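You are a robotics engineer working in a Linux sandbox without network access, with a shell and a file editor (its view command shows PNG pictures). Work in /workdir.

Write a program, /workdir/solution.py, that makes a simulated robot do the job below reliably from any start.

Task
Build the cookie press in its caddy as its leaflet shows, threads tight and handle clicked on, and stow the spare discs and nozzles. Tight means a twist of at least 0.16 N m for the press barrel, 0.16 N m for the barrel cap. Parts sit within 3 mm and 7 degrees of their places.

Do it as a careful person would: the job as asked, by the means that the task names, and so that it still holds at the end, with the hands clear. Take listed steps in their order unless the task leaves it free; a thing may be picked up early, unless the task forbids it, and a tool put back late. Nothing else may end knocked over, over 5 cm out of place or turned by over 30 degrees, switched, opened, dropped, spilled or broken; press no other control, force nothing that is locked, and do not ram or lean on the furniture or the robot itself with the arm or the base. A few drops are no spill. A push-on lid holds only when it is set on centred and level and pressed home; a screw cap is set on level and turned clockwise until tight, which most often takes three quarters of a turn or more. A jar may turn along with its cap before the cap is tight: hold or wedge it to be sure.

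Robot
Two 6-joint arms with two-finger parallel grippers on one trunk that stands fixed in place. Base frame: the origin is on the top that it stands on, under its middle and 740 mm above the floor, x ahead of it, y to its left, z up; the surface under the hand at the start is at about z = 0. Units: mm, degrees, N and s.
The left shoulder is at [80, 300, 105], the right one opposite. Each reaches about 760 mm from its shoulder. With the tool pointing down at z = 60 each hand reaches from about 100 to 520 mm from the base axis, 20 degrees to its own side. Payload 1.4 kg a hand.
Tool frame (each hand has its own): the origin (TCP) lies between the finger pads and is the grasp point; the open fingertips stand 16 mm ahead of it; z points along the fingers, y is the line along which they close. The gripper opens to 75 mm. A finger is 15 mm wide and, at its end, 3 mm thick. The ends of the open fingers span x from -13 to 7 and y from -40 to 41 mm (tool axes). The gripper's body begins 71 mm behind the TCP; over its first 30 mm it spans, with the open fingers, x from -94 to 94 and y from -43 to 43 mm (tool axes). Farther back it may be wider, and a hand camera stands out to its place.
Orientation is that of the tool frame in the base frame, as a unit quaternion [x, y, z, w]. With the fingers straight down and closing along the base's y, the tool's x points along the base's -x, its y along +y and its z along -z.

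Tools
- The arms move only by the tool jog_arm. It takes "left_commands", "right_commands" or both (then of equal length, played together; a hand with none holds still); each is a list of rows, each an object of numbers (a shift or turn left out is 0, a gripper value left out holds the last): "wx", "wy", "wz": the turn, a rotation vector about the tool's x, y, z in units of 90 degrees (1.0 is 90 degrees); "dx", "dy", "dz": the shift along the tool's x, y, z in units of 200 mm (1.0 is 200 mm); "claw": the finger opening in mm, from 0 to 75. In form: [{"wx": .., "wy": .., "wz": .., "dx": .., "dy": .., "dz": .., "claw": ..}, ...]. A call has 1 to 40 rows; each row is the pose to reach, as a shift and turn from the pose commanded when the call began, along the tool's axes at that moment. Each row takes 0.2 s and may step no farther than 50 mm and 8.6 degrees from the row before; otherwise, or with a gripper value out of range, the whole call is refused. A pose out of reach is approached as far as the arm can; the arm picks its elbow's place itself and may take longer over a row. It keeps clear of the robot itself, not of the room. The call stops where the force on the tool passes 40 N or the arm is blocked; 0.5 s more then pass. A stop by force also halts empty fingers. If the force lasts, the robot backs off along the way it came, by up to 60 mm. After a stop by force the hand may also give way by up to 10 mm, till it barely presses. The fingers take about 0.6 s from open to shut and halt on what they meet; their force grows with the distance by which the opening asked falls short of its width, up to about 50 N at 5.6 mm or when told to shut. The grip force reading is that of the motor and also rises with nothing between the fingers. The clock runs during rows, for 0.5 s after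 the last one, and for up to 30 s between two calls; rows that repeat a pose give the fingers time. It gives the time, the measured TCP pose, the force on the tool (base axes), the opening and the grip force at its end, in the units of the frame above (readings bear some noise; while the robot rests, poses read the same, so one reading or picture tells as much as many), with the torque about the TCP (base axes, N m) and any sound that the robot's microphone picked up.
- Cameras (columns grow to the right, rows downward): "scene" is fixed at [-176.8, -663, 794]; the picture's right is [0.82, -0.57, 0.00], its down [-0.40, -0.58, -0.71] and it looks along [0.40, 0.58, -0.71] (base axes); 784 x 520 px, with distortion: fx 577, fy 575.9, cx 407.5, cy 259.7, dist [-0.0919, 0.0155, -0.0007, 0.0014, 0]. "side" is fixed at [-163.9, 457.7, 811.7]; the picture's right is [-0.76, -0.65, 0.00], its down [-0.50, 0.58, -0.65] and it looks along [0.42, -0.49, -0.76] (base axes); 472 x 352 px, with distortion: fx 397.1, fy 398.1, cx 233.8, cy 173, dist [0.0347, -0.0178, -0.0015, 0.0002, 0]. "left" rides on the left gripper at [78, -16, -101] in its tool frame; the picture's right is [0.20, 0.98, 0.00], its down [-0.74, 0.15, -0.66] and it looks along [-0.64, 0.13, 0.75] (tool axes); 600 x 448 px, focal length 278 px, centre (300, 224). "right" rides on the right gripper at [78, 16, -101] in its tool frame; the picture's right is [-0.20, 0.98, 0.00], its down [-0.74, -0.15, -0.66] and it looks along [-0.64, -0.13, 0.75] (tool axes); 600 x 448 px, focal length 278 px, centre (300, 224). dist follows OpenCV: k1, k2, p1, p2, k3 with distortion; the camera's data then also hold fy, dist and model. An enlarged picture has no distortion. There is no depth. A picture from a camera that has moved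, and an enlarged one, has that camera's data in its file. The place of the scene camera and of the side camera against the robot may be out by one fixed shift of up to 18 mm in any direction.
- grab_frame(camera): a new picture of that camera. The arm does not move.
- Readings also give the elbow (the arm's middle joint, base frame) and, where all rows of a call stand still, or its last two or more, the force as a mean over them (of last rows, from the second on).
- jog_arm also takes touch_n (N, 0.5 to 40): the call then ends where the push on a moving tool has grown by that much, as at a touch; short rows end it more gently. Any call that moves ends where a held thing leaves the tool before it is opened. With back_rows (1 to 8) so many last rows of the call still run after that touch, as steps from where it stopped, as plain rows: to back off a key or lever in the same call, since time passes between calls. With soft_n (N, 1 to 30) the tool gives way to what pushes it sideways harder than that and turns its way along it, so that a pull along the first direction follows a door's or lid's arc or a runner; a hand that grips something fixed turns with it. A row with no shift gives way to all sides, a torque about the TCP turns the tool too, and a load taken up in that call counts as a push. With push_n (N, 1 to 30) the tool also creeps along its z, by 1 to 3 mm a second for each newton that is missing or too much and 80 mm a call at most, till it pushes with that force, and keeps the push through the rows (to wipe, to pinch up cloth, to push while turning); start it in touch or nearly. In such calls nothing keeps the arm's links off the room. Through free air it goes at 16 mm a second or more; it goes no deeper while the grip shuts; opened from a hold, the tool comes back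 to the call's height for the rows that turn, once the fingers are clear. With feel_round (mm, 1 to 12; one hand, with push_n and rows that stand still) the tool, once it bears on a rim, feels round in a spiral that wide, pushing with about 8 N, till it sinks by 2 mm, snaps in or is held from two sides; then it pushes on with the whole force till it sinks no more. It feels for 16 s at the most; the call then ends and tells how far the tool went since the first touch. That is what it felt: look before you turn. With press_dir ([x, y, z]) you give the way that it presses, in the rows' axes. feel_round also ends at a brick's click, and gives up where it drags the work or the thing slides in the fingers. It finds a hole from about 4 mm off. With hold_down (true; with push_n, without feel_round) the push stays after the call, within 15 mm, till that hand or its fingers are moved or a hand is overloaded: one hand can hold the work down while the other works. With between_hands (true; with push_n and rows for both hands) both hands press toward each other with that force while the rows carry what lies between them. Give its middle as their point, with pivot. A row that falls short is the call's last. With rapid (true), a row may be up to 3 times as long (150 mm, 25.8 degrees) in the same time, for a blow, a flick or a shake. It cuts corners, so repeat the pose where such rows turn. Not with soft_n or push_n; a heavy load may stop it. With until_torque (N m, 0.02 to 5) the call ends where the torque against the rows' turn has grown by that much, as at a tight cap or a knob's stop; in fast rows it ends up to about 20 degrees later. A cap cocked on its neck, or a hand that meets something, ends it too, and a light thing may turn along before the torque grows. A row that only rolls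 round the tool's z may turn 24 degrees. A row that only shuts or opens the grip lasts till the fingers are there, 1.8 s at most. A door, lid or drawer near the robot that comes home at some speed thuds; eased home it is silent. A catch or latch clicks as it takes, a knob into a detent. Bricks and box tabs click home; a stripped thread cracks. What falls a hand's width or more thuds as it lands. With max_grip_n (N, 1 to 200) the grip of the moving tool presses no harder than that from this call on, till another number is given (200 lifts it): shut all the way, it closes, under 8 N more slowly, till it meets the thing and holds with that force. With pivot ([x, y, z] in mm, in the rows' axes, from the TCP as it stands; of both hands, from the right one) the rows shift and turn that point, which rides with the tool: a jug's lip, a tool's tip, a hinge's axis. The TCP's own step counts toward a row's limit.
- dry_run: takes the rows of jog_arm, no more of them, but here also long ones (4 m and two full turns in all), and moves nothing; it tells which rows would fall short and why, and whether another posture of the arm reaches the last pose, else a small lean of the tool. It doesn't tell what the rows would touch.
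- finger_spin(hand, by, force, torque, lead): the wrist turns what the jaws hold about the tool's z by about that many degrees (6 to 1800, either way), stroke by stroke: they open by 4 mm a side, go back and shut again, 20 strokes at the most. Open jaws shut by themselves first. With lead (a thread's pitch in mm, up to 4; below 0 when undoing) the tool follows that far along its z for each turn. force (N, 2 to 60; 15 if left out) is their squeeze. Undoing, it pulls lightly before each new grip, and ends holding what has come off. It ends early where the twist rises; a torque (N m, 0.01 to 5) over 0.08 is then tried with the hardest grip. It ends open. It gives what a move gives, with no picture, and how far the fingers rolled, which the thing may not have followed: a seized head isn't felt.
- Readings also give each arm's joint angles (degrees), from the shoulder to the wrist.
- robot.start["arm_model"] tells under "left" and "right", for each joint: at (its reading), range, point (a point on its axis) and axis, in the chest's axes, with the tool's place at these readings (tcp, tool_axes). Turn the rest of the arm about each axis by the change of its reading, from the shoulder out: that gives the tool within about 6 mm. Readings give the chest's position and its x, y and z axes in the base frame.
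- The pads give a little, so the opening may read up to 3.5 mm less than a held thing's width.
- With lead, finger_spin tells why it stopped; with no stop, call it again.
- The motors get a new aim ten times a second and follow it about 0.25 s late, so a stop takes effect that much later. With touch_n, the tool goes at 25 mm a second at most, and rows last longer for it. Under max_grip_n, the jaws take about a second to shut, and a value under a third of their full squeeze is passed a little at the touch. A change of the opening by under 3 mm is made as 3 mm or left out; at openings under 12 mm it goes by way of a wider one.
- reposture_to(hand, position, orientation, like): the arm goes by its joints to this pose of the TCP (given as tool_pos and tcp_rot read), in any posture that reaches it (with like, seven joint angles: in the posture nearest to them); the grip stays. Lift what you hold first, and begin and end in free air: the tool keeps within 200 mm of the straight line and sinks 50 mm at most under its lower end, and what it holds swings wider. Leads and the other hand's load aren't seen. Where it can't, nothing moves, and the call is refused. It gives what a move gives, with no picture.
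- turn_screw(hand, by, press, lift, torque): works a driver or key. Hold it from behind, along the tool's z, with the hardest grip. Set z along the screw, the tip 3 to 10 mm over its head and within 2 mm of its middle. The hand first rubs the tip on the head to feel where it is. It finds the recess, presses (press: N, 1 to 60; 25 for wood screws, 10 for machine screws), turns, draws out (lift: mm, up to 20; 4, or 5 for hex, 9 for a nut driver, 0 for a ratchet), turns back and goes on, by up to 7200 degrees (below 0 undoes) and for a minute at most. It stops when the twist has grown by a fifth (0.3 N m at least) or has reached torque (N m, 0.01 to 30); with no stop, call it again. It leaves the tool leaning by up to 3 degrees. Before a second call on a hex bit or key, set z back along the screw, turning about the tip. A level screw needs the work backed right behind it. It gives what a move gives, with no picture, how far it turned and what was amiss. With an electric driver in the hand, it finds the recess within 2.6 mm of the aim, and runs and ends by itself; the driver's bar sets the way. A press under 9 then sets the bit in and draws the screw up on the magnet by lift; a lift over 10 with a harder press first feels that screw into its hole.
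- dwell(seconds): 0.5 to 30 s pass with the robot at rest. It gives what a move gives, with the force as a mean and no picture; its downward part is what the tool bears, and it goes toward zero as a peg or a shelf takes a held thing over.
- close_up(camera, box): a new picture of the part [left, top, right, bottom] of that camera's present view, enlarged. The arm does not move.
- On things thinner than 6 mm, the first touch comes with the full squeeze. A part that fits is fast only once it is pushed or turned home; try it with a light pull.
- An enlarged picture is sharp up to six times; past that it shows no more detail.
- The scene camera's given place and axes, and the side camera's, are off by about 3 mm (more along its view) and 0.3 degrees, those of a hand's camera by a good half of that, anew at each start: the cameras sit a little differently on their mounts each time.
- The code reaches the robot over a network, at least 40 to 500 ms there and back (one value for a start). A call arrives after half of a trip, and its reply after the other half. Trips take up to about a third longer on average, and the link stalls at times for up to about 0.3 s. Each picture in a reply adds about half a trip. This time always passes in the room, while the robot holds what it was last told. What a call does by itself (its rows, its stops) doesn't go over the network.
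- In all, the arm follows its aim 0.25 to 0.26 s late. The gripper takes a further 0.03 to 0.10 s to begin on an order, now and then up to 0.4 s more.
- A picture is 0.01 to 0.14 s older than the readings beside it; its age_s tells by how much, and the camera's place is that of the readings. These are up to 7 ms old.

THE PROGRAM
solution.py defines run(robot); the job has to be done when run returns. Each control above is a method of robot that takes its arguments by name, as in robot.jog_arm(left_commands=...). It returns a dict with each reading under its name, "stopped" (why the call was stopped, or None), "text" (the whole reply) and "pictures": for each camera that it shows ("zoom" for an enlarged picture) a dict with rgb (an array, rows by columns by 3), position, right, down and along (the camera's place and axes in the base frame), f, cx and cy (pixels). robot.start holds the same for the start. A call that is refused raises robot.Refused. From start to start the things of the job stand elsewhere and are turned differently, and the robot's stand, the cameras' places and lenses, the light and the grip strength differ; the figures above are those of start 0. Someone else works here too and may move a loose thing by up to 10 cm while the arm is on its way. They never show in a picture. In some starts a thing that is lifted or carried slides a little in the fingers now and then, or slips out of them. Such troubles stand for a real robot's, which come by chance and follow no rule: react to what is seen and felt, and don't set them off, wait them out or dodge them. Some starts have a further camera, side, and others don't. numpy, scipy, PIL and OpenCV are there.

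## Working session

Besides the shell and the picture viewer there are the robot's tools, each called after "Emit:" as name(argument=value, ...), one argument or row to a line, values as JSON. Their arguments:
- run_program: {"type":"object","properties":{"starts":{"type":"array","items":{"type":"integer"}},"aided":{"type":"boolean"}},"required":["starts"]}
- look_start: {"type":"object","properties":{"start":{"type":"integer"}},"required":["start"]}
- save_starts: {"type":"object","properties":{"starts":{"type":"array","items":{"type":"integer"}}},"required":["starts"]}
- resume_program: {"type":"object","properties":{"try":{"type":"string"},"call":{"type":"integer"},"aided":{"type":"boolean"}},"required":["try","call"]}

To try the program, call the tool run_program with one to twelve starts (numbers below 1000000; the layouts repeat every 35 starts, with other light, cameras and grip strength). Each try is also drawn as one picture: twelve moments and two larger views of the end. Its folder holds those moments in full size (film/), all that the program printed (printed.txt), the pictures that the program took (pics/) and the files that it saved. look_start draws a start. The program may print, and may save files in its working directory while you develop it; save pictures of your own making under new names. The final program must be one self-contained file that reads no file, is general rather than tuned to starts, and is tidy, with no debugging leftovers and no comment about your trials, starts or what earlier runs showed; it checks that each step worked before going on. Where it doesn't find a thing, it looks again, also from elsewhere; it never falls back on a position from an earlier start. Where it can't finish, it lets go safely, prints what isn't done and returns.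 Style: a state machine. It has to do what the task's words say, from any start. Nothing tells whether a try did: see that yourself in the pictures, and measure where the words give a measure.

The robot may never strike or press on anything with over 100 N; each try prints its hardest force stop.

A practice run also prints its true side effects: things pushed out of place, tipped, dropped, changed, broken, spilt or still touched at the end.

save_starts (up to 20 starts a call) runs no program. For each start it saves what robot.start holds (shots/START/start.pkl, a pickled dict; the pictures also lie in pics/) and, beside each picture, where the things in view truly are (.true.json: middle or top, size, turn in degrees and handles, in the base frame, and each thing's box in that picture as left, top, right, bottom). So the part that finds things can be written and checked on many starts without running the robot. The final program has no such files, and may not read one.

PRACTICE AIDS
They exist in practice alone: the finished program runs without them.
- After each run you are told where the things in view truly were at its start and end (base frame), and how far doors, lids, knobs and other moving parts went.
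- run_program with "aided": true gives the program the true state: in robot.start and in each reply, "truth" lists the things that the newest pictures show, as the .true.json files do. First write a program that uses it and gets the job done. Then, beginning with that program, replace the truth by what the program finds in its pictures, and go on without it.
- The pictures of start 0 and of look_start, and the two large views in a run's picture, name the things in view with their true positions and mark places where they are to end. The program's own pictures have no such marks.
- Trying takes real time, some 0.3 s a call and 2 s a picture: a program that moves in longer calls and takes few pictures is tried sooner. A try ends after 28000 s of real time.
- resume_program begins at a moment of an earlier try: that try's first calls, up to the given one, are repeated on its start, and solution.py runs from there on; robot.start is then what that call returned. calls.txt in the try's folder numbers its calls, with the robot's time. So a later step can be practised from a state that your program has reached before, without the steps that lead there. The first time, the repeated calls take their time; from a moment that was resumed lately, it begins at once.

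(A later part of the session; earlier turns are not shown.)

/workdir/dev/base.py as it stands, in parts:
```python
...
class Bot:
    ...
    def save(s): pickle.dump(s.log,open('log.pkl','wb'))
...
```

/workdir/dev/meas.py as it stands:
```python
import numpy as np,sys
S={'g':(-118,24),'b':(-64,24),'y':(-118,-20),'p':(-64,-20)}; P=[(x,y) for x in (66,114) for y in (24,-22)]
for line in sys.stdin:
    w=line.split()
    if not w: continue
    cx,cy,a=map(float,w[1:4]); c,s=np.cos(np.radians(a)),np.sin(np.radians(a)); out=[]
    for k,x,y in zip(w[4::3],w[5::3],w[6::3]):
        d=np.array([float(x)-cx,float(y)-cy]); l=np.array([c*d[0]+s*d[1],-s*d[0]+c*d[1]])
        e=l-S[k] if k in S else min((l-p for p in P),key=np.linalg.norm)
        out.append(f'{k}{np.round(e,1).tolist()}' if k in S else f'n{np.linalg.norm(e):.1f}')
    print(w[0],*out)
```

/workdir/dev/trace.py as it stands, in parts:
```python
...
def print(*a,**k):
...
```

Emit:
run_program(
  starts=[440222,860642,25439,414955,476556,191062,167823,303274],
)

```text
start 440222: the program ran to its end; ended at 1120 s after 597 calls; force stops 0; side effects: none; picture: runs/054_start440222/film.png
truly, at the start (base frame, mm): cookie press caddy middle [304.0, -513.0, 14.0], turned -85.0 degrees; six-sided foot ring middle [109.0, -835.0, 14.0], turned -91.0 degrees; red pattern disc middle [213.0, -232.0, 18.0], turned -109.0 degrees; green pattern disc middle [292.0, -293.0, 26.0], turned -109.0 degrees; blue pattern disc middle [269.0, -222.0, 26.0], turned -109.0 degrees; yellow pattern disc middle [250.0, -278.0, 26.0], turned -109.0 degrees; purple pattern disc middle [312.0, -236.0, 26.0], turned -109.0 degrees; plunger middle [503.0, -798.0, 80.0], turned 14.0 degrees; icing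 nozzle middle [386.0, -202.0, 20.0], turned 171.0 degrees; icing nozzle middle [426.0, -182.0, 20.0], turned -6.0 degrees; icing nozzle middle [441.0, -298.0, 20.0], turned 148.0 degrees; icing nozzle middle [163.0, -471.0, 20.0], turned 164.0 degrees; press barrel middle [93.0, -585.0, 25.0], turned 115.0 degrees; barrel cap middle [426.0, -492.0, 9.0], turned -26.0 degrees; plunger handle middle [410.0, -611.0, 14.0], turned -56.0 degrees; slate base middle [330.0, 300.0, 20.0], turned -90.0 degrees
truly, at the end (base frame, mm): cookie press caddy middle [304.0, -513.0, 14.0], turned -85.0 degrees; six-sided foot ring middle [304.0, -513.0, 28.0], turned -86.0 degrees; red pattern disc middle [304.0, -513.0, 41.0], turned -147.0 degrees; green pattern disc middle [318.0, -391.0, 34.0], turned 95.0 degrees; blue pattern disc middle [322.0, -445.0, 34.0], turned 95.0 degrees; yellow pattern disc middle [274.0, -396.0, 34.0], turned 95.0 degrees; purple pattern disc middle [279.0, -449.0, 34.0], turned 95.0 degrees; plunger middle [304.0, -512.0, 123.0], turned 25.0 degrees; icing nozzle middle [288.0, -581.0, 34.0], turned -178.0 degrees; icing nozzle middle [291.0, -628.0, 34.0], turned -79.0 degrees; icing nozzle middle [337.0, -625.0, 34.0], turned 148.0 degrees; icing nozzle middle [334.0, -577.0, 34.0], turned -169.0 degrees; press barrel middle [304.0, -513.0, 95.0], turned 58.0 degrees; barrel cap middle [304.0, -513.0, 155.0], turned -42.0 degrees; plunger handle middle [304.0, -512.0, 205.0], turned 6.0 degrees; disc drainer middle [255.0, -247.0, 10.0], turned -109.0 degrees
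Setback: the nozzle part is not where it was
Setback: the fingers did not get round the handle part
The press is built and the spare parts are stowed.

start 860642: the program ran to its end; ended at 1222 s after 593 calls; force stops 0; side effects: none; picture: runs/054_start860642/film.png
truly, at the start (base frame, mm): cookie press caddy middle [304.0, -513.0, 14.0], turned -85.0 degrees; six-sided foot ring middle [109.0, -835.0, 14.0], turned -91.0 degrees; red pattern disc middle [213.0, -232.0, 18.0], turned -109.0 degrees; green pattern disc middle [292.0, -293.0, 26.0], turned -109.0 degrees; blue pattern disc middle [269.0, -222.0, 26.0], turned -109.0 degrees; yellow pattern disc middle [250.0, -278.0, 26.0], turned -109.0 degrees; purple pattern disc middle [312.0, -236.0, 26.0], turned -109.0 degrees; plunger middle [503.0, -798.0, 80.0], turned 14.0 degrees; icing nozzle middle [386.0, -202.0, 20.0], turned 171.0 degrees; icing nozzle middle [426.0, -182.0, 20.0], turned -6.0 degrees; icing nozzle middle [441.0, -298.0, 20.0], turned 148.0 degrees; icing nozzle middle [163.0, -471.0, 20.0], turned 164.0 degrees; press barrel middle [93.0, -585.0, 25.0], turned 115.0 degrees; barrel cap middle [426.0, -492.0, 9.0], turned -26.0 degrees; plunger handle middle [410.0, -611.0, 14.0], turned -56.0 degrees; slate base middle [330.0, 300.0, 20.0], turned -90.0 degrees
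truly, at the end (base frame, mm): cookie press caddy middle [304.0, -513.0, 14.0], turned -85.0 degrees; six-sided foot ring middle [304.0, -513.0, 28.0], turned -86.0 degrees; red pattern disc middle [304.0, -512.0, 41.0], turned -143.0 degrees; green pattern disc middle [319.0, -392.0, 34.0], turned 95.0 degrees; blue pattern disc middle [322.0, -445.0, 34.0], turned 95.0 degrees; yellow pattern disc middle [275.0, -397.0, 34.0], turned 95.0 degrees; purple pattern disc middle [279.0, -449.0, 34.0], turned 95.0 degrees; plunger middle [304.0, -512.0, 123.0], turned 11.0 degrees; icing nozzle middle [337.0, -625.0, 34.0], turned 164.0 degrees; icing nozzle middle [292.0, -628.0, 34.0], turned -76.0 degrees; icing nozzle middle [287.0, -580.0, 34.0], turned 97.0 degrees; icing nozzle middle [334.0, -577.0, 34.0], turned -172.0 degrees; press barrel middle [304.0, -513.0, 95.0], turned 49.0 degrees; barrel cap middle [304.0, -513.0, 155.0], turned -39.0 degrees; plunger handle middle [304.0, -512.0, 205.0], turned -27.0 degrees; disc drainer middle [255.0, -246.0, 10.0], turned -109.0 degrees
Setback: the fingers did not get round the plunger part
The press is built and the spare parts are stowed.

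start 25439: the program ran to its end; ended at 1320 s after 621 calls; force stops 0; side effects: none; picture: runs/054_start25439/film.png
truly, at the start (base frame, mm): cookie press caddy middle [187.0, -131.0, 14.0], turned -97.0 degrees; six-sided foot ring middle [474.0, -290.0, 14.0], turned 170.0 degrees; red pattern disc middle [324.0, 26.0, 18.0], turned -82.0 degrees; green pattern disc middle [423.0, 8.0, 26.0], turned -82.0 degrees; blue pattern disc middle [370.0, 61.0, 26.0], turned -82.0 degrees; yellow pattern disc middle [378.0, 2.0, 26.0], turned -82.0 degrees; purple pattern disc middle [414.0, 68.0, 26.0], turned -82.0 degrees; plunger middle [200.0, -520.0, 80.0], turned -23.0 degrees; icing nozzle middle [483.0, -174.0, 20.0], turned -64.0 degrees; icing nozzle middle [134.0, 195.0, 20.0], turned 0.0 degrees; icing nozzle middle [369.0, 164.0, 20.0], turned 129.0 degrees; icing nozzle middle [314.0, -174.0, 20.0], turned 39.0 degrees; press barrel middle [360.0, -329.0, 25.0], turned 24.0 degrees; barrel cap middle [393.0, -206.0, 9.0], turned -108.0 degrees; plunger handle middle [154.0, -393.0, 14.0], turned -10.0 degrees; square post middle [370.0, 370.0, 93.0], turned -90.0 degrees
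truly, at the end (base frame, mm): cookie press caddy middle [187.0, -131.0, 14.0], turned -97.0 degrees; six-sided foot ring middle [187.0, -131.0, 28.0], turned -98.0 degrees; red pattern disc middle [187.0, -131.0, 41.0], turned -38.0 degrees; green pattern disc middle [224.0, -15.0, 34.0], turned -96.0 degrees; blue pattern disc middle [219.0, -72.0, 34.0], turned -97.0 degrees; yellow pattern disc middle [180.0, -12.0, 34.0], turned -96.0 degrees; purple pattern disc middle [174.0, -66.0, 34.0], turned -96.0 degrees; plunger middle [187.0, -131.0, 123.0], turned 46.0 degrees; icing nozzle middle [157.0, -193.0, 34.0], turned 170.0 degrees; icing nozzle middle [197.0, -246.0, 34.0], turned -39.0 degrees; icing nozzle middle [151.0, -241.0, 34.0], turned 66.0 degrees; icing nozzle middle [202.0, -199.0, 34.0], turned 44.0 degrees; press barrel middle [187.0, -131.0, 95.0], turned -150.0 degrees; barrel cap middle [187.0, -131.0, 155.0], turned -67.0 degrees; plunger handle middle [187.0, -131.0, 205.0], turned 171.0 degrees; square post middle [370.0, 370.0, 93.0], turned -90.0 degrees
The press is built and the spare parts are stowed.

start 414955: the program ran to its end; ended at 1402 s after 636 calls; force stops 0; side effects: none; picture: runs/054_start414955/film.png
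truly, at the start (base frame, mm): cookie press caddy middle [295.0, -60.0, 14.0], turned -91.0 degrees; six-sided foot ring middle [187.0, -242.0, 14.0], turned -101.0 degrees; red pattern disc middle [324.0, 228.0, 18.0], turned -93.0 degrees; green pattern disc middle [417.0, 191.0, 26.0], turned -93.0 degrees; blue pattern disc middle [375.0, 254.0, 26.0], turned -93.0 degrees; yellow pattern disc middle [372.0, 194.0, 26.0], turned -93.0 degrees; purple pattern disc middle [420.0, 251.0, 26.0], turned -93.0 degrees; plunger middle [116.0, -124.0, 80.0], turned 64.0 degrees; icing nozzle middle [310.0, 362.0, 20.0], turned 34.0 degrees; icing nozzle middle [142.0, 180.0, 20.0], turned -24.0 degrees; icing nozzle middle [184.0, -86.0, 20.0], turned -171.0 degrees; icing nozzle middle [256.0, 291.0, 20.0], turned 128.0 degrees; press barrel middle [366.0, -269.0, 25.0], turned 176.0 degrees; barrel cap middle [413.0, 30.0, 9.0], turned 49.0 degrees; plunger handle middle [404.0, -383.0, 14.0], turned 119.0 degrees; disc drainer middle [369.0, 226.0, 10.0], turned -93.0 degrees
truly, at the end (base frame, mm): cookie press caddy middle [295.0, -60.0, 14.0], turned -91.0 degrees; six-sided foot ring middle [295.0, -60.0, 28.0], turned -32.0 degrees; red pattern disc middle [295.0, -60.0, 41.0], turned -36.0 degrees; green pattern disc middle [322.0, 55.0, 34.0], turned -91.0 degrees; blue pattern disc middle [321.0, 4.0, 34.0], turned 89.0 degrees; yellow pattern disc middle [279.0, 58.0, 34.0], turned 89.0 degrees; purple pattern disc middle [277.0, 6.0, 34.0], turned 89.0 degrees; plunger middle [294.0, -61.0, 123.0], turned 84.0 degrees; icing nozzle middle [270.0, -174.0, 34.0], turned -38.0 degrees; icing nozzle middle [271.0, -126.0, 34.0], turned -79.0 degrees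; icing nozzle middle [318.0, -127.0, 34.0], turned 150.0 degrees; icing nozzle middle [316.0, -175.0, 34.0], turned 44.0 degrees; press barrel middle [295.0, -60.0, 95.0], turned 64.0 degrees; barrel cap middle [295.0, -60.0, 155.0], turned 28.0 degrees; plunger handle middle [294.0, -61.0, 205.0], turned -179.0 degrees; disc drainer middle [370.0, 226.0, 10.0], turned -94.0 degrees
Setback: the red part is not in its place
Setback: the red part is not in its place
Setback: the red part is not in its place
The press is built and the spare parts are stowed.

start 476556: the program ran to its end; ended at 1242 s after 608 calls; force stops 0; side effects: none; picture: runs/054_start476556/film.png
truly, at the start (base frame, mm): cookie press caddy middle [243.0, -19.0, 14.0], turned -98.0 degrees; six-sided foot ring middle [386.0, -128.0, 14.0], turned -127.0 degrees; red pattern disc middle [258.0, 296.0, 18.0], turned -109.0 degrees; green pattern disc middle [337.0, 234.0, 26.0], turned -109.0 degrees; blue pattern disc middle [314.0, 306.0, 26.0], turned -109.0 degrees; yellow pattern disc middle [294.0, 249.0, 26.0], turned -109.0 degrees; purple pattern disc middle [357.0, 291.0, 26.0], turned -109.0 degrees; plunger middle [323.0, -439.0, 80.0], turned 121.0 degrees; icing nozzle middle [348.0, 399.0, 20.0], turned -36.0 degrees; icing nozzle middle [53.0, 151.0, 20.0], turned 162.0 degrees; icing nozzle middle [245.0, 412.0, 20.0], turned -81.0 degrees; icing nozzle middle [128.0, -98.0, 20.0], turned 134.0 degrees; press barrel middle [375.0, -293.0, 25.0], turned -15.0 degrees; barrel cap middle [387.0, 103.0, 9.0], turned -166.0 degrees; plunger handle middle [242.0, -266.0, 14.0], turned -57.0 degrees; disc drainer middle [300.0, 281.0, 10.0], turned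 -109.0 degrees
truly, at the end (base frame, mm): cookie press caddy middle [243.0, -19.0, 14.0], turned -98.0 degrees; six-sided foot ring middle [243.0, -19.0, 28.0], turned -99.0 degrees; red pattern disc middle [243.0, -19.0, 41.0], turned -158.0 degrees; green pattern disc middle [284.0, 96.0, 34.0], turned 83.0 degrees; blue pattern disc middle [276.0, 42.0, 34.0], turned 82.0 degrees; yellow pattern disc middle [240.0, 102.0, 34.0], turned 82.0 degrees; purple pattern disc middle [232.0, 47.0, 34.0], turned 82.0 degrees; plunger middle [242.0, -20.0, 123.0], turned -154.0 degrees; icing nozzle middle [251.0, -136.0, 34.0], turned -170.0 degrees; icing nozzle middle [212.0, -81.0, 34.0], turned 109.0 degrees; icing nozzle middle [206.0, -129.0, 34.0], turned 159.0 degrees; icing nozzle middle [258.0, -88.0, 34.0], turned 117.0 degrees; press barrel middle [243.0, -19.0, 95.0], turned -174.0 degrees; barrel cap middle [243.0, -19.0, 155.0], turned 169.0 degrees; plunger handle middle [242.0, -20.0, 205.0], turned -57.0 degrees; disc drainer middle [300.0, 281.0, 10.0], turned -109.0 degrees
Setback: the right arm was stopped
Setback: there is no way to take the nozzle part to its place
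Setback: there is no way to take the nozzle part to its place
Setback: there is no way to take the nozzle part to its place
Setback: there is no way to take the nozzle part to its place
Setback: there is no way to take the nozzle part to its place
The press is built and the spare parts are stowed.

start 191062: the program ran to its end; ended at 1268 s after 653 calls; force stops 0; side effects: none; picture: runs/054_start191062/film.png
truly, at the start (base frame, mm): cookie press caddy middle [278.0, -164.0, 14.0], turned -95.0 degrees; six-sided foot ring middle [327.0, 80.0, 14.0], turned -35.0 degrees; red pattern disc middle [343.0, 206.0, 18.0], turned -90.0 degrees; green pattern disc middle [438.0, 175.0, 26.0], turned -89.0 degrees; blue pattern disc middle [393.0, 234.0, 26.0], turned -89.0 degrees; yellow pattern disc middle [393.0, 174.0, 26.0], turned -89.0 degrees; purple pattern disc middle [438.0, 235.0, 26.0], turned -89.0 degrees; plunger middle [514.0, -374.0, 80.0], turned -160.0 degrees; icing nozzle middle [136.0, 154.0, 20.0], turned 7.0 degrees; icing nozzle middle [232.0, 338.0, 20.0], turned -9.0 degrees; icing nozzle middle [543.0, 263.0, 20.0], turned -12.0 degrees; icing nozzle middle [313.0, 393.0, 20.0], turned -141.0 degrees; press barrel middle [506.0, -275.0, 25.0], turned -169.0 degrees; barrel cap middle [182.0, -431.0, 9.0], turned -177.0 degrees; plunger handle middle [91.0, -41.0, 14.0], turned -111.0 degrees; disc drainer middle [388.0, 206.0, 10.0], turned -90.0 degrees
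truly, at the end (base frame, mm): cookie press caddy middle [278.0, -164.0, 14.0], turned -95.0 degrees; six-sided foot ring middle [278.0, -165.0, 28.0], turned -96.0 degrees; red pattern disc middle [278.0, -165.0, 41.0], turned -126.0 degrees; green pattern disc middle [312.0, -51.0, 34.0], turned -95.0 degrees; blue pattern disc middle [308.0, -104.0, 34.0], turned 85.0 degrees; purple pattern disc middle [263.0, -100.0, 34.0], turned -94.0 degrees; plunger middle [278.0, -165.0, 123.0], turned -110.0 degrees; icing nozzle middle [297.0, -232.0, 34.0], turned 38.0 degrees; icing nozzle middle [251.0, -228.0, 34.0], turned -145.0 degrees; icing nozzle middle [293.0, -280.0, 34.0], turned -72.0 degrees; icing nozzle middle [248.0, -276.0, 34.0], turned 75.0 degrees; press barrel middle [278.0, -165.0, 95.0], turned 140.0 degrees; barrel cap middle [278.0, -165.0, 155.0], turned -55.0 degrees; plunger handle middle [278.0, -165.0, 205.0], turned 98.0 degrees; disc drainer middle [388.0, 206.0, 10.0], turned -90.0 degrees; drilled rail middle [350.0, 490.0, 12.0], turned 0.0 degrees
Setback: there is no way to take the nozzle part to its place
The press is built and the spare parts are stowed.

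start 167823: the program ran to its end; ended at 1120 s after 580 calls; force stops 0; side effects: none; picture: runs/054_start167823/film.png
truly, at the start (base frame, mm): cookie press caddy middle [300.0, -120.0, 14.0], turned -90.0 degrees; six-sided foot ring middle [427.0, -311.0, 14.0], turned -167.0 degrees; red pattern disc middle [259.0, 195.0, 18.0], turned -95.0 degrees; green pattern disc middle [351.0, 155.0, 26.0], turned -95.0 degrees; blue pattern disc middle [312.0, 219.0, 26.0], turned -95.0 degrees; yellow pattern disc middle [306.0, 159.0, 26.0], turned -95.0 degrees; purple pattern disc middle [357.0, 215.0, 26.0], turned -95.0 degrees; plunger middle [449.0, -434.0, 80.0], turned 22.0 degrees; icing nozzle middle [217.0, -32.0, 20.0], turned 10.0 degrees; icing nozzle middle [304.0, 92.0, 20.0], turned 167.0 degrees; icing nozzle middle [411.0, -65.0, 20.0], turned -4.0 degrees; icing nozzle middle [115.0, -97.0, 20.0], turned -31.0 degrees; press barrel middle [187.0, -252.0, 25.0], turned -62.0 degrees; barrel cap middle [425.0, -163.0, 9.0], turned 89.0 degrees; plunger handle middle [273.0, -446.0, 14.0], turned -93.0 degrees; drilled rail middle [350.0, 390.0, 12.0], turned 0.0 degrees
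truly, at the end (base frame, mm): cookie press caddy middle [300.0, -120.0, 14.0], turned -90.0 degrees; six-sided foot ring middle [300.0, -120.0, 28.0], turned -31.0 degrees; red pattern disc middle [300.0, -120.0, 41.0], turned -22.0 degrees; green pattern disc middle [324.0, 0.0, 34.0], turned 90.0 degrees; blue pattern disc middle [325.0, -55.0, 34.0], turned 91.0 degrees; yellow pattern disc middle [280.0, 0.0, 34.0], turned -90.0 degrees; purple pattern disc middle [280.0, -54.0, 34.0], turned -90.0 degrees; plunger middle [299.0, -120.0, 123.0], turned 72.0 degrees; icing nozzle middle [278.0, -186.0, 34.0], turned -65.0 degrees; icing nozzle middle [278.0, -234.0, 34.0], turned -129.0 degrees; icing nozzle middle [324.0, -186.0, 34.0], turned -129.0 degrees; icing nozzle middle [324.0, -235.0, 34.0], turned -85.0 degrees; press barrel middle [300.0, -120.0, 95.0], turned -141.0 degrees; barrel cap middle [300.0, -120.0, 155.0], turned 67.0 degrees; plunger handle middle [299.0, -120.0, 205.0], turned -32.0 degrees; square post middle [370.0, 470.0, 93.0], turned -90.0 degrees
The press is built and the spare parts are stowed.

start 303274: the program ran to its end; ended at 1197 s after 593 calls; force stops 0; side effects: none; picture: runs/054_start303274/film.png
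truly, at the start (base frame, mm): cookie press caddy middle [311.0, -60.0, 14.0], turned -97.0 degrees; six-sided foot ring middle [436.0, -191.0, 14.0], turned 54.0 degrees; red pattern disc middle [295.0, 210.0, 18.0], turned -108.0 degrees; green pattern disc middle [375.0, 150.0, 26.0], turned -108.0 degrees; blue pattern disc middle [352.0, 221.0, 26.0], turned -108.0 degrees; yellow pattern disc middle [333.0, 164.0, 26.0], turned -108.0 degrees; purple pattern disc middle [394.0, 207.0, 26.0], turned -108.0 degrees; plunger middle [122.0, -393.0, 80.0], turned -46.0 degrees; icing nozzle middle [479.0, 301.0, 20.0], turned -162.0 degrees; icing nozzle middle [192.0, 153.0, 20.0], turned 96.0 degrees; icing nozzle middle [209.0, 6.0, 20.0], turned -98.0 degrees; icing nozzle middle [115.0, 84.0, 20.0], turned 176.0 degrees; press barrel middle [389.0, -424.0, 25.0], turned -1.0 degrees; barrel cap middle [123.0, -30.0, 9.0], turned 34.0 degrees; plunger handle middle [332.0, -266.0, 14.0], turned 26.0 degrees; disc drainer middle [338.0, 196.0, 10.0], turned -108.0 degrees
truly, at the end (base frame, mm): cookie press caddy middle [311.0, -60.0, 14.0], turned -97.0 degrees; red pattern disc middle [311.0, -61.0, 41.0], turned -69.0 degrees; green pattern disc middle [349.0, 52.0, 34.0], turned -97.0 degrees; blue pattern disc middle [343.0, 0.0, 34.0], turned 83.0 degrees; yellow pattern disc middle [307.0, 61.0, 34.0], turned 83.0 degrees; purple pattern disc middle [299.0, 7.0, 34.0], turned 83.0 degrees; plunger middle [310.0, -61.0, 123.0], turned 62.0 degrees; icing nozzle middle [274.0, -171.0, 34.0], turned 132.0 degrees; icing nozzle middle [320.0, -177.0, 34.0], turned 40.0 degrees; icing nozzle middle [326.0, -129.0, 34.0], turned -128.0 degrees; icing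 nozzle middle [281.0, -123.0, 34.0], turned 146.0 degrees; press barrel middle [311.0, -61.0, 95.0], turned -117.0 degrees; barrel cap middle [311.0, -61.0, 155.0], turned -5.0 degrees; plunger handle middle [310.0, -61.0, 205.0], turned 61.0 degrees; disc drainer middle [338.0, 196.0, 10.0], turned -109.0 degrees; square post middle [370.0, 520.0, 93.0], turned -90.0 degrees
The press is built and the spare parts are stowed.
```

```bash
cd /workdir; python dev/meas.py <<E
440222 304 -513 -85 g 318 -391 b 322 -445 y 274 -396 p 279 -449 n 288 -581 n 291 -628 n 337 -625 n 334 -577
860642 304 -513 -85 g 319 -392 b 322 -445 y 275 -397 p 279 -449 n 337 -625 n 292 -628 n 287 -580 n 334 -577
25439 187 -131 -97 g 224 -15 b 219 -72 y 180 -12 p 174 -66 n 157 -193 n 197 -246 n 151 -241 n 202 -199
414955 295 -60 -91 g 322 55 b 321 4 y 279 58 p 277 6 n 270 -174 n 271 -126 n 318 -127 n 316 -175
476556 243 -19 -98 g 284 96 b 276 42 y 240 102 p 232 47 n 251 -136 n 212 -81 n 206 -129 n 258 -88
191062 278 -164 -95 g 312 -51 b 308 -104 p 263 -100 n 297 -232 n 251 -228 n 293 -280 n 248 -276
167823 300 -120 -90 g 324 0 b 325 -55 y 280 0 p 280 -54 n 278 -186 n 278 -234 n 324 -186 n 324 -235
303274 311 -60 -97 g 349 52 b 343 0 y 307 61 p 299 7 n 274 -171 n 320 -177 n 326 -129 n 281 -123
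E
python - <<'E'
from PIL import Image
import glob
ims=[]
for s in (191062,303274):
    fs=sorted(glob.glob(f'/workdir/runs/054_start{s}/pics/*_zoom.png'))
    pick=[fs[-1],fs[-4],fs[len(fs)*45//100],fs[len(fs)*8//10]]
    print(pick)
    ims+= [Image.open(f).convert('RGB').resize((400,299)) for f in pick]
M=Image.new('RGB',(1600,598))
for i,im in enumerate(ims): M.paste(im,(400*(i%4),299*(i//4)))
M.save('/workdir/dev/ends054.png')
E
grep -n "def caddy_shape" -A32 src/c_shapes.py; grep -n "SLOTS =" src/*.py
```

```text
440222 g[-2.3, 0.6] b[-2.2, -0.1] y[-1.2, 0.3] p[-1.9, 0.7] n0.4 n1.1 n1.0 n0.5
860642 g[-1.2, 1.5] b[-2.2, -0.1] y[-0.1, 1.2] p[-1.9, 0.7] n1.0 n0.5 n1.1 n0.5
25439 g[-1.6, -1.4] b[1.5, 0.6] y[0.7, -1.5] p[1.1, -0.8] n0.8 n1.1 n0.5 n0.9
414955 g[2.5, 1.0] b[-0.4, 0.9] y[0.3, 1.9] p[-1.7, 0.9] n1.1 n0.9 n0.6 n1.2
476556 g[-1.6, 0.6] b[-1.0, 0.2] y[-1.4, 0.2] p[0.2, -0.1] n0.8 n0.3 n0.7 n0.5
191062 g[2.5, 0.0] b[1.6, 0.7] p[1.6, -0.5] n0.9 n0.7 n1.1 n1.9
167823 g[-2.0, 0.0] b[-1.0, 1.0] y[-2.0, 0.0] p[-2.0, 0.0] n0.0 n0.0 n0.0 n1.0
303274 g[2.2, 0.1] b[0.5, 0.4] y[-1.6, 1.3] p[-1.0, -0.1] n1.4 n1.3 n1.0 n0.2
['/workdir/runs/054_start191062/pics/704_zoom.png', '/workdir/runs/054_start191062/pics/674_zoom.png', '/workdir/runs/054_start191062/pics/201_zoom.png', '/workdir/runs/054_start191062/pics/471_zoom.png']
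['/workdir/runs/054_start303274/pics/645_zoom.png', '/workdir/runs/054_start303274/pics/611_zoom.png', '/workdir/runs/054_start303274/pics/186_zoom.png', '/workdir/runs/054_start303274/pics/425_zoom.png']
33:def caddy_shape():
34-    shape = Shape()
35-    plate(shape, 150, 50, DECK, 3, 'teal')
36-    for paint, at in SLOTS.items():
37-        socket(shape, at, (23.3, 5.45), (20.15, 2.35), DECK, 28, 1.5, paint)
38-    pocket = [hexagon(31.1, 23), hexagon(31.1, DECK), hexagon(26.4, 21), hexagon(26.4, DECK)]
39-    for loop in pocket:
40-        shape.loop(loop, 5.0)
41-    shape.walls(pocket + [hexagon(28.4, 23)], 'teal')
42-    shape.block(DECK, 23, 35)
43-    for x, y in PEGS:
44-        shape.lathe([(7.4, DECK), (7.4, 26), (5.4, 28)], 'teal', (0, 1), x, y)
45-        shape.block(DECK, 28, 7.4, at=(x, y))
46-    return shape
47-
48-
49-def drainer_shape():
50-    shape = Shape()
51-    plate(shape, 62, 75, 6, 2, 'slate')
52-    for at in HOLDERS.values():
53-        socket(shape, at, (23.5, 5.5), (21.5, 3.5), 6, 21.5, 0.1, 'slate')
54-    shape.block(6, 16, 14, at=PEDESTAL)
55-    return shape
56-
57-
58-def disc_shape(paint):
59-    """The red disc is seen lying flat, where the bevel of its rim takes a little off its outline."""
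60-    shape, bevel = Shape(), 0.3 if paint == 'red' else 0.0
61-    shape.lathe([(20 - bevel, bevel - 2), (20 - bevel, 2 - bevel)], paint)
62-    shape.block(-2, 2, 20)
63-    return shape
64-
65-
src/c_shapes.py:3:SLOTS = {'green': (-118, 24), 'blue': (-64, 24), 'yellow': (-118, -20), 'purple': (-64, -20)}
```

View /workdir/dev/ends054.png

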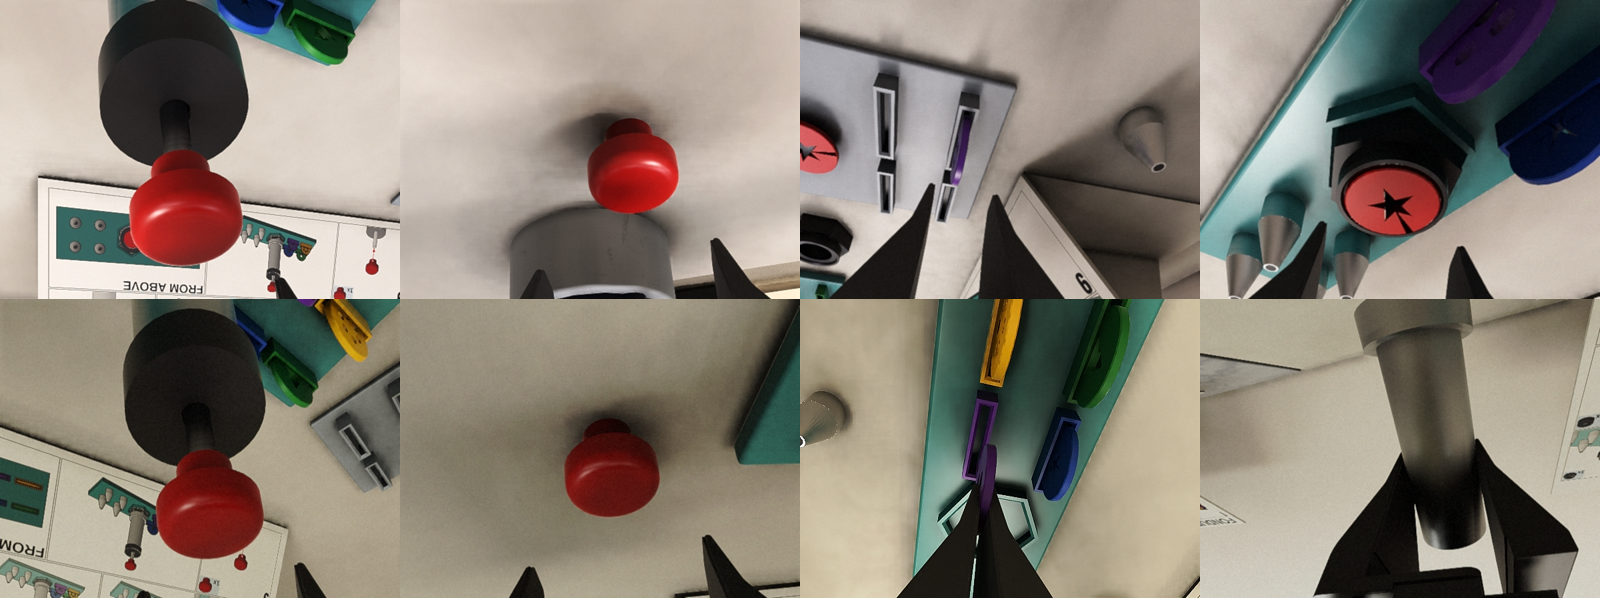

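```bash
cd /workdir; python - <<'E'
from PIL import Image, ImageDraw
import glob, numpy as np
def score(f,s):
    a=np.asarray(Image.open(f).convert('RGB')).astype(int); r,g,b=a[...,0],a[...,1],a[...,2]
    if s==191062: return ((r>110)&(g>0.6*r)&(b<0.3*r)).sum()
    return min(((r>120)&(g<0.5*r)&(b<0.5*r)).sum(), ((g>1.3*r)&(b>1.2*r)).sum()//4)
ims=[]
for s,lo,hi in ((191062,225,705),(303274,340,480)):
    fs=[f for f in sorted(glob.glob(f'/workdir/runs/054_start{s}/pics/*_zoom.png')) if lo<int(f.split('/')[-1][:3])<hi]
    good=[f for f in fs if score(f,s)>500][-3:]
    for f in good:
        im=Image.open(f).convert('RGB').resize((480,358)); ImageDraw.Draw(im).text((5,5),f'{s} {f[-12:]}',fill=(0,0,255)); ims.append(im)
M=Image.new('RGB',(1440,716))
for i,im in enumerate(ims): M.paste(im,(480*(i%3),358*(i//3)))
M.save('/workdir/dev/ends054.png')
E
```

```text
(no output)
```

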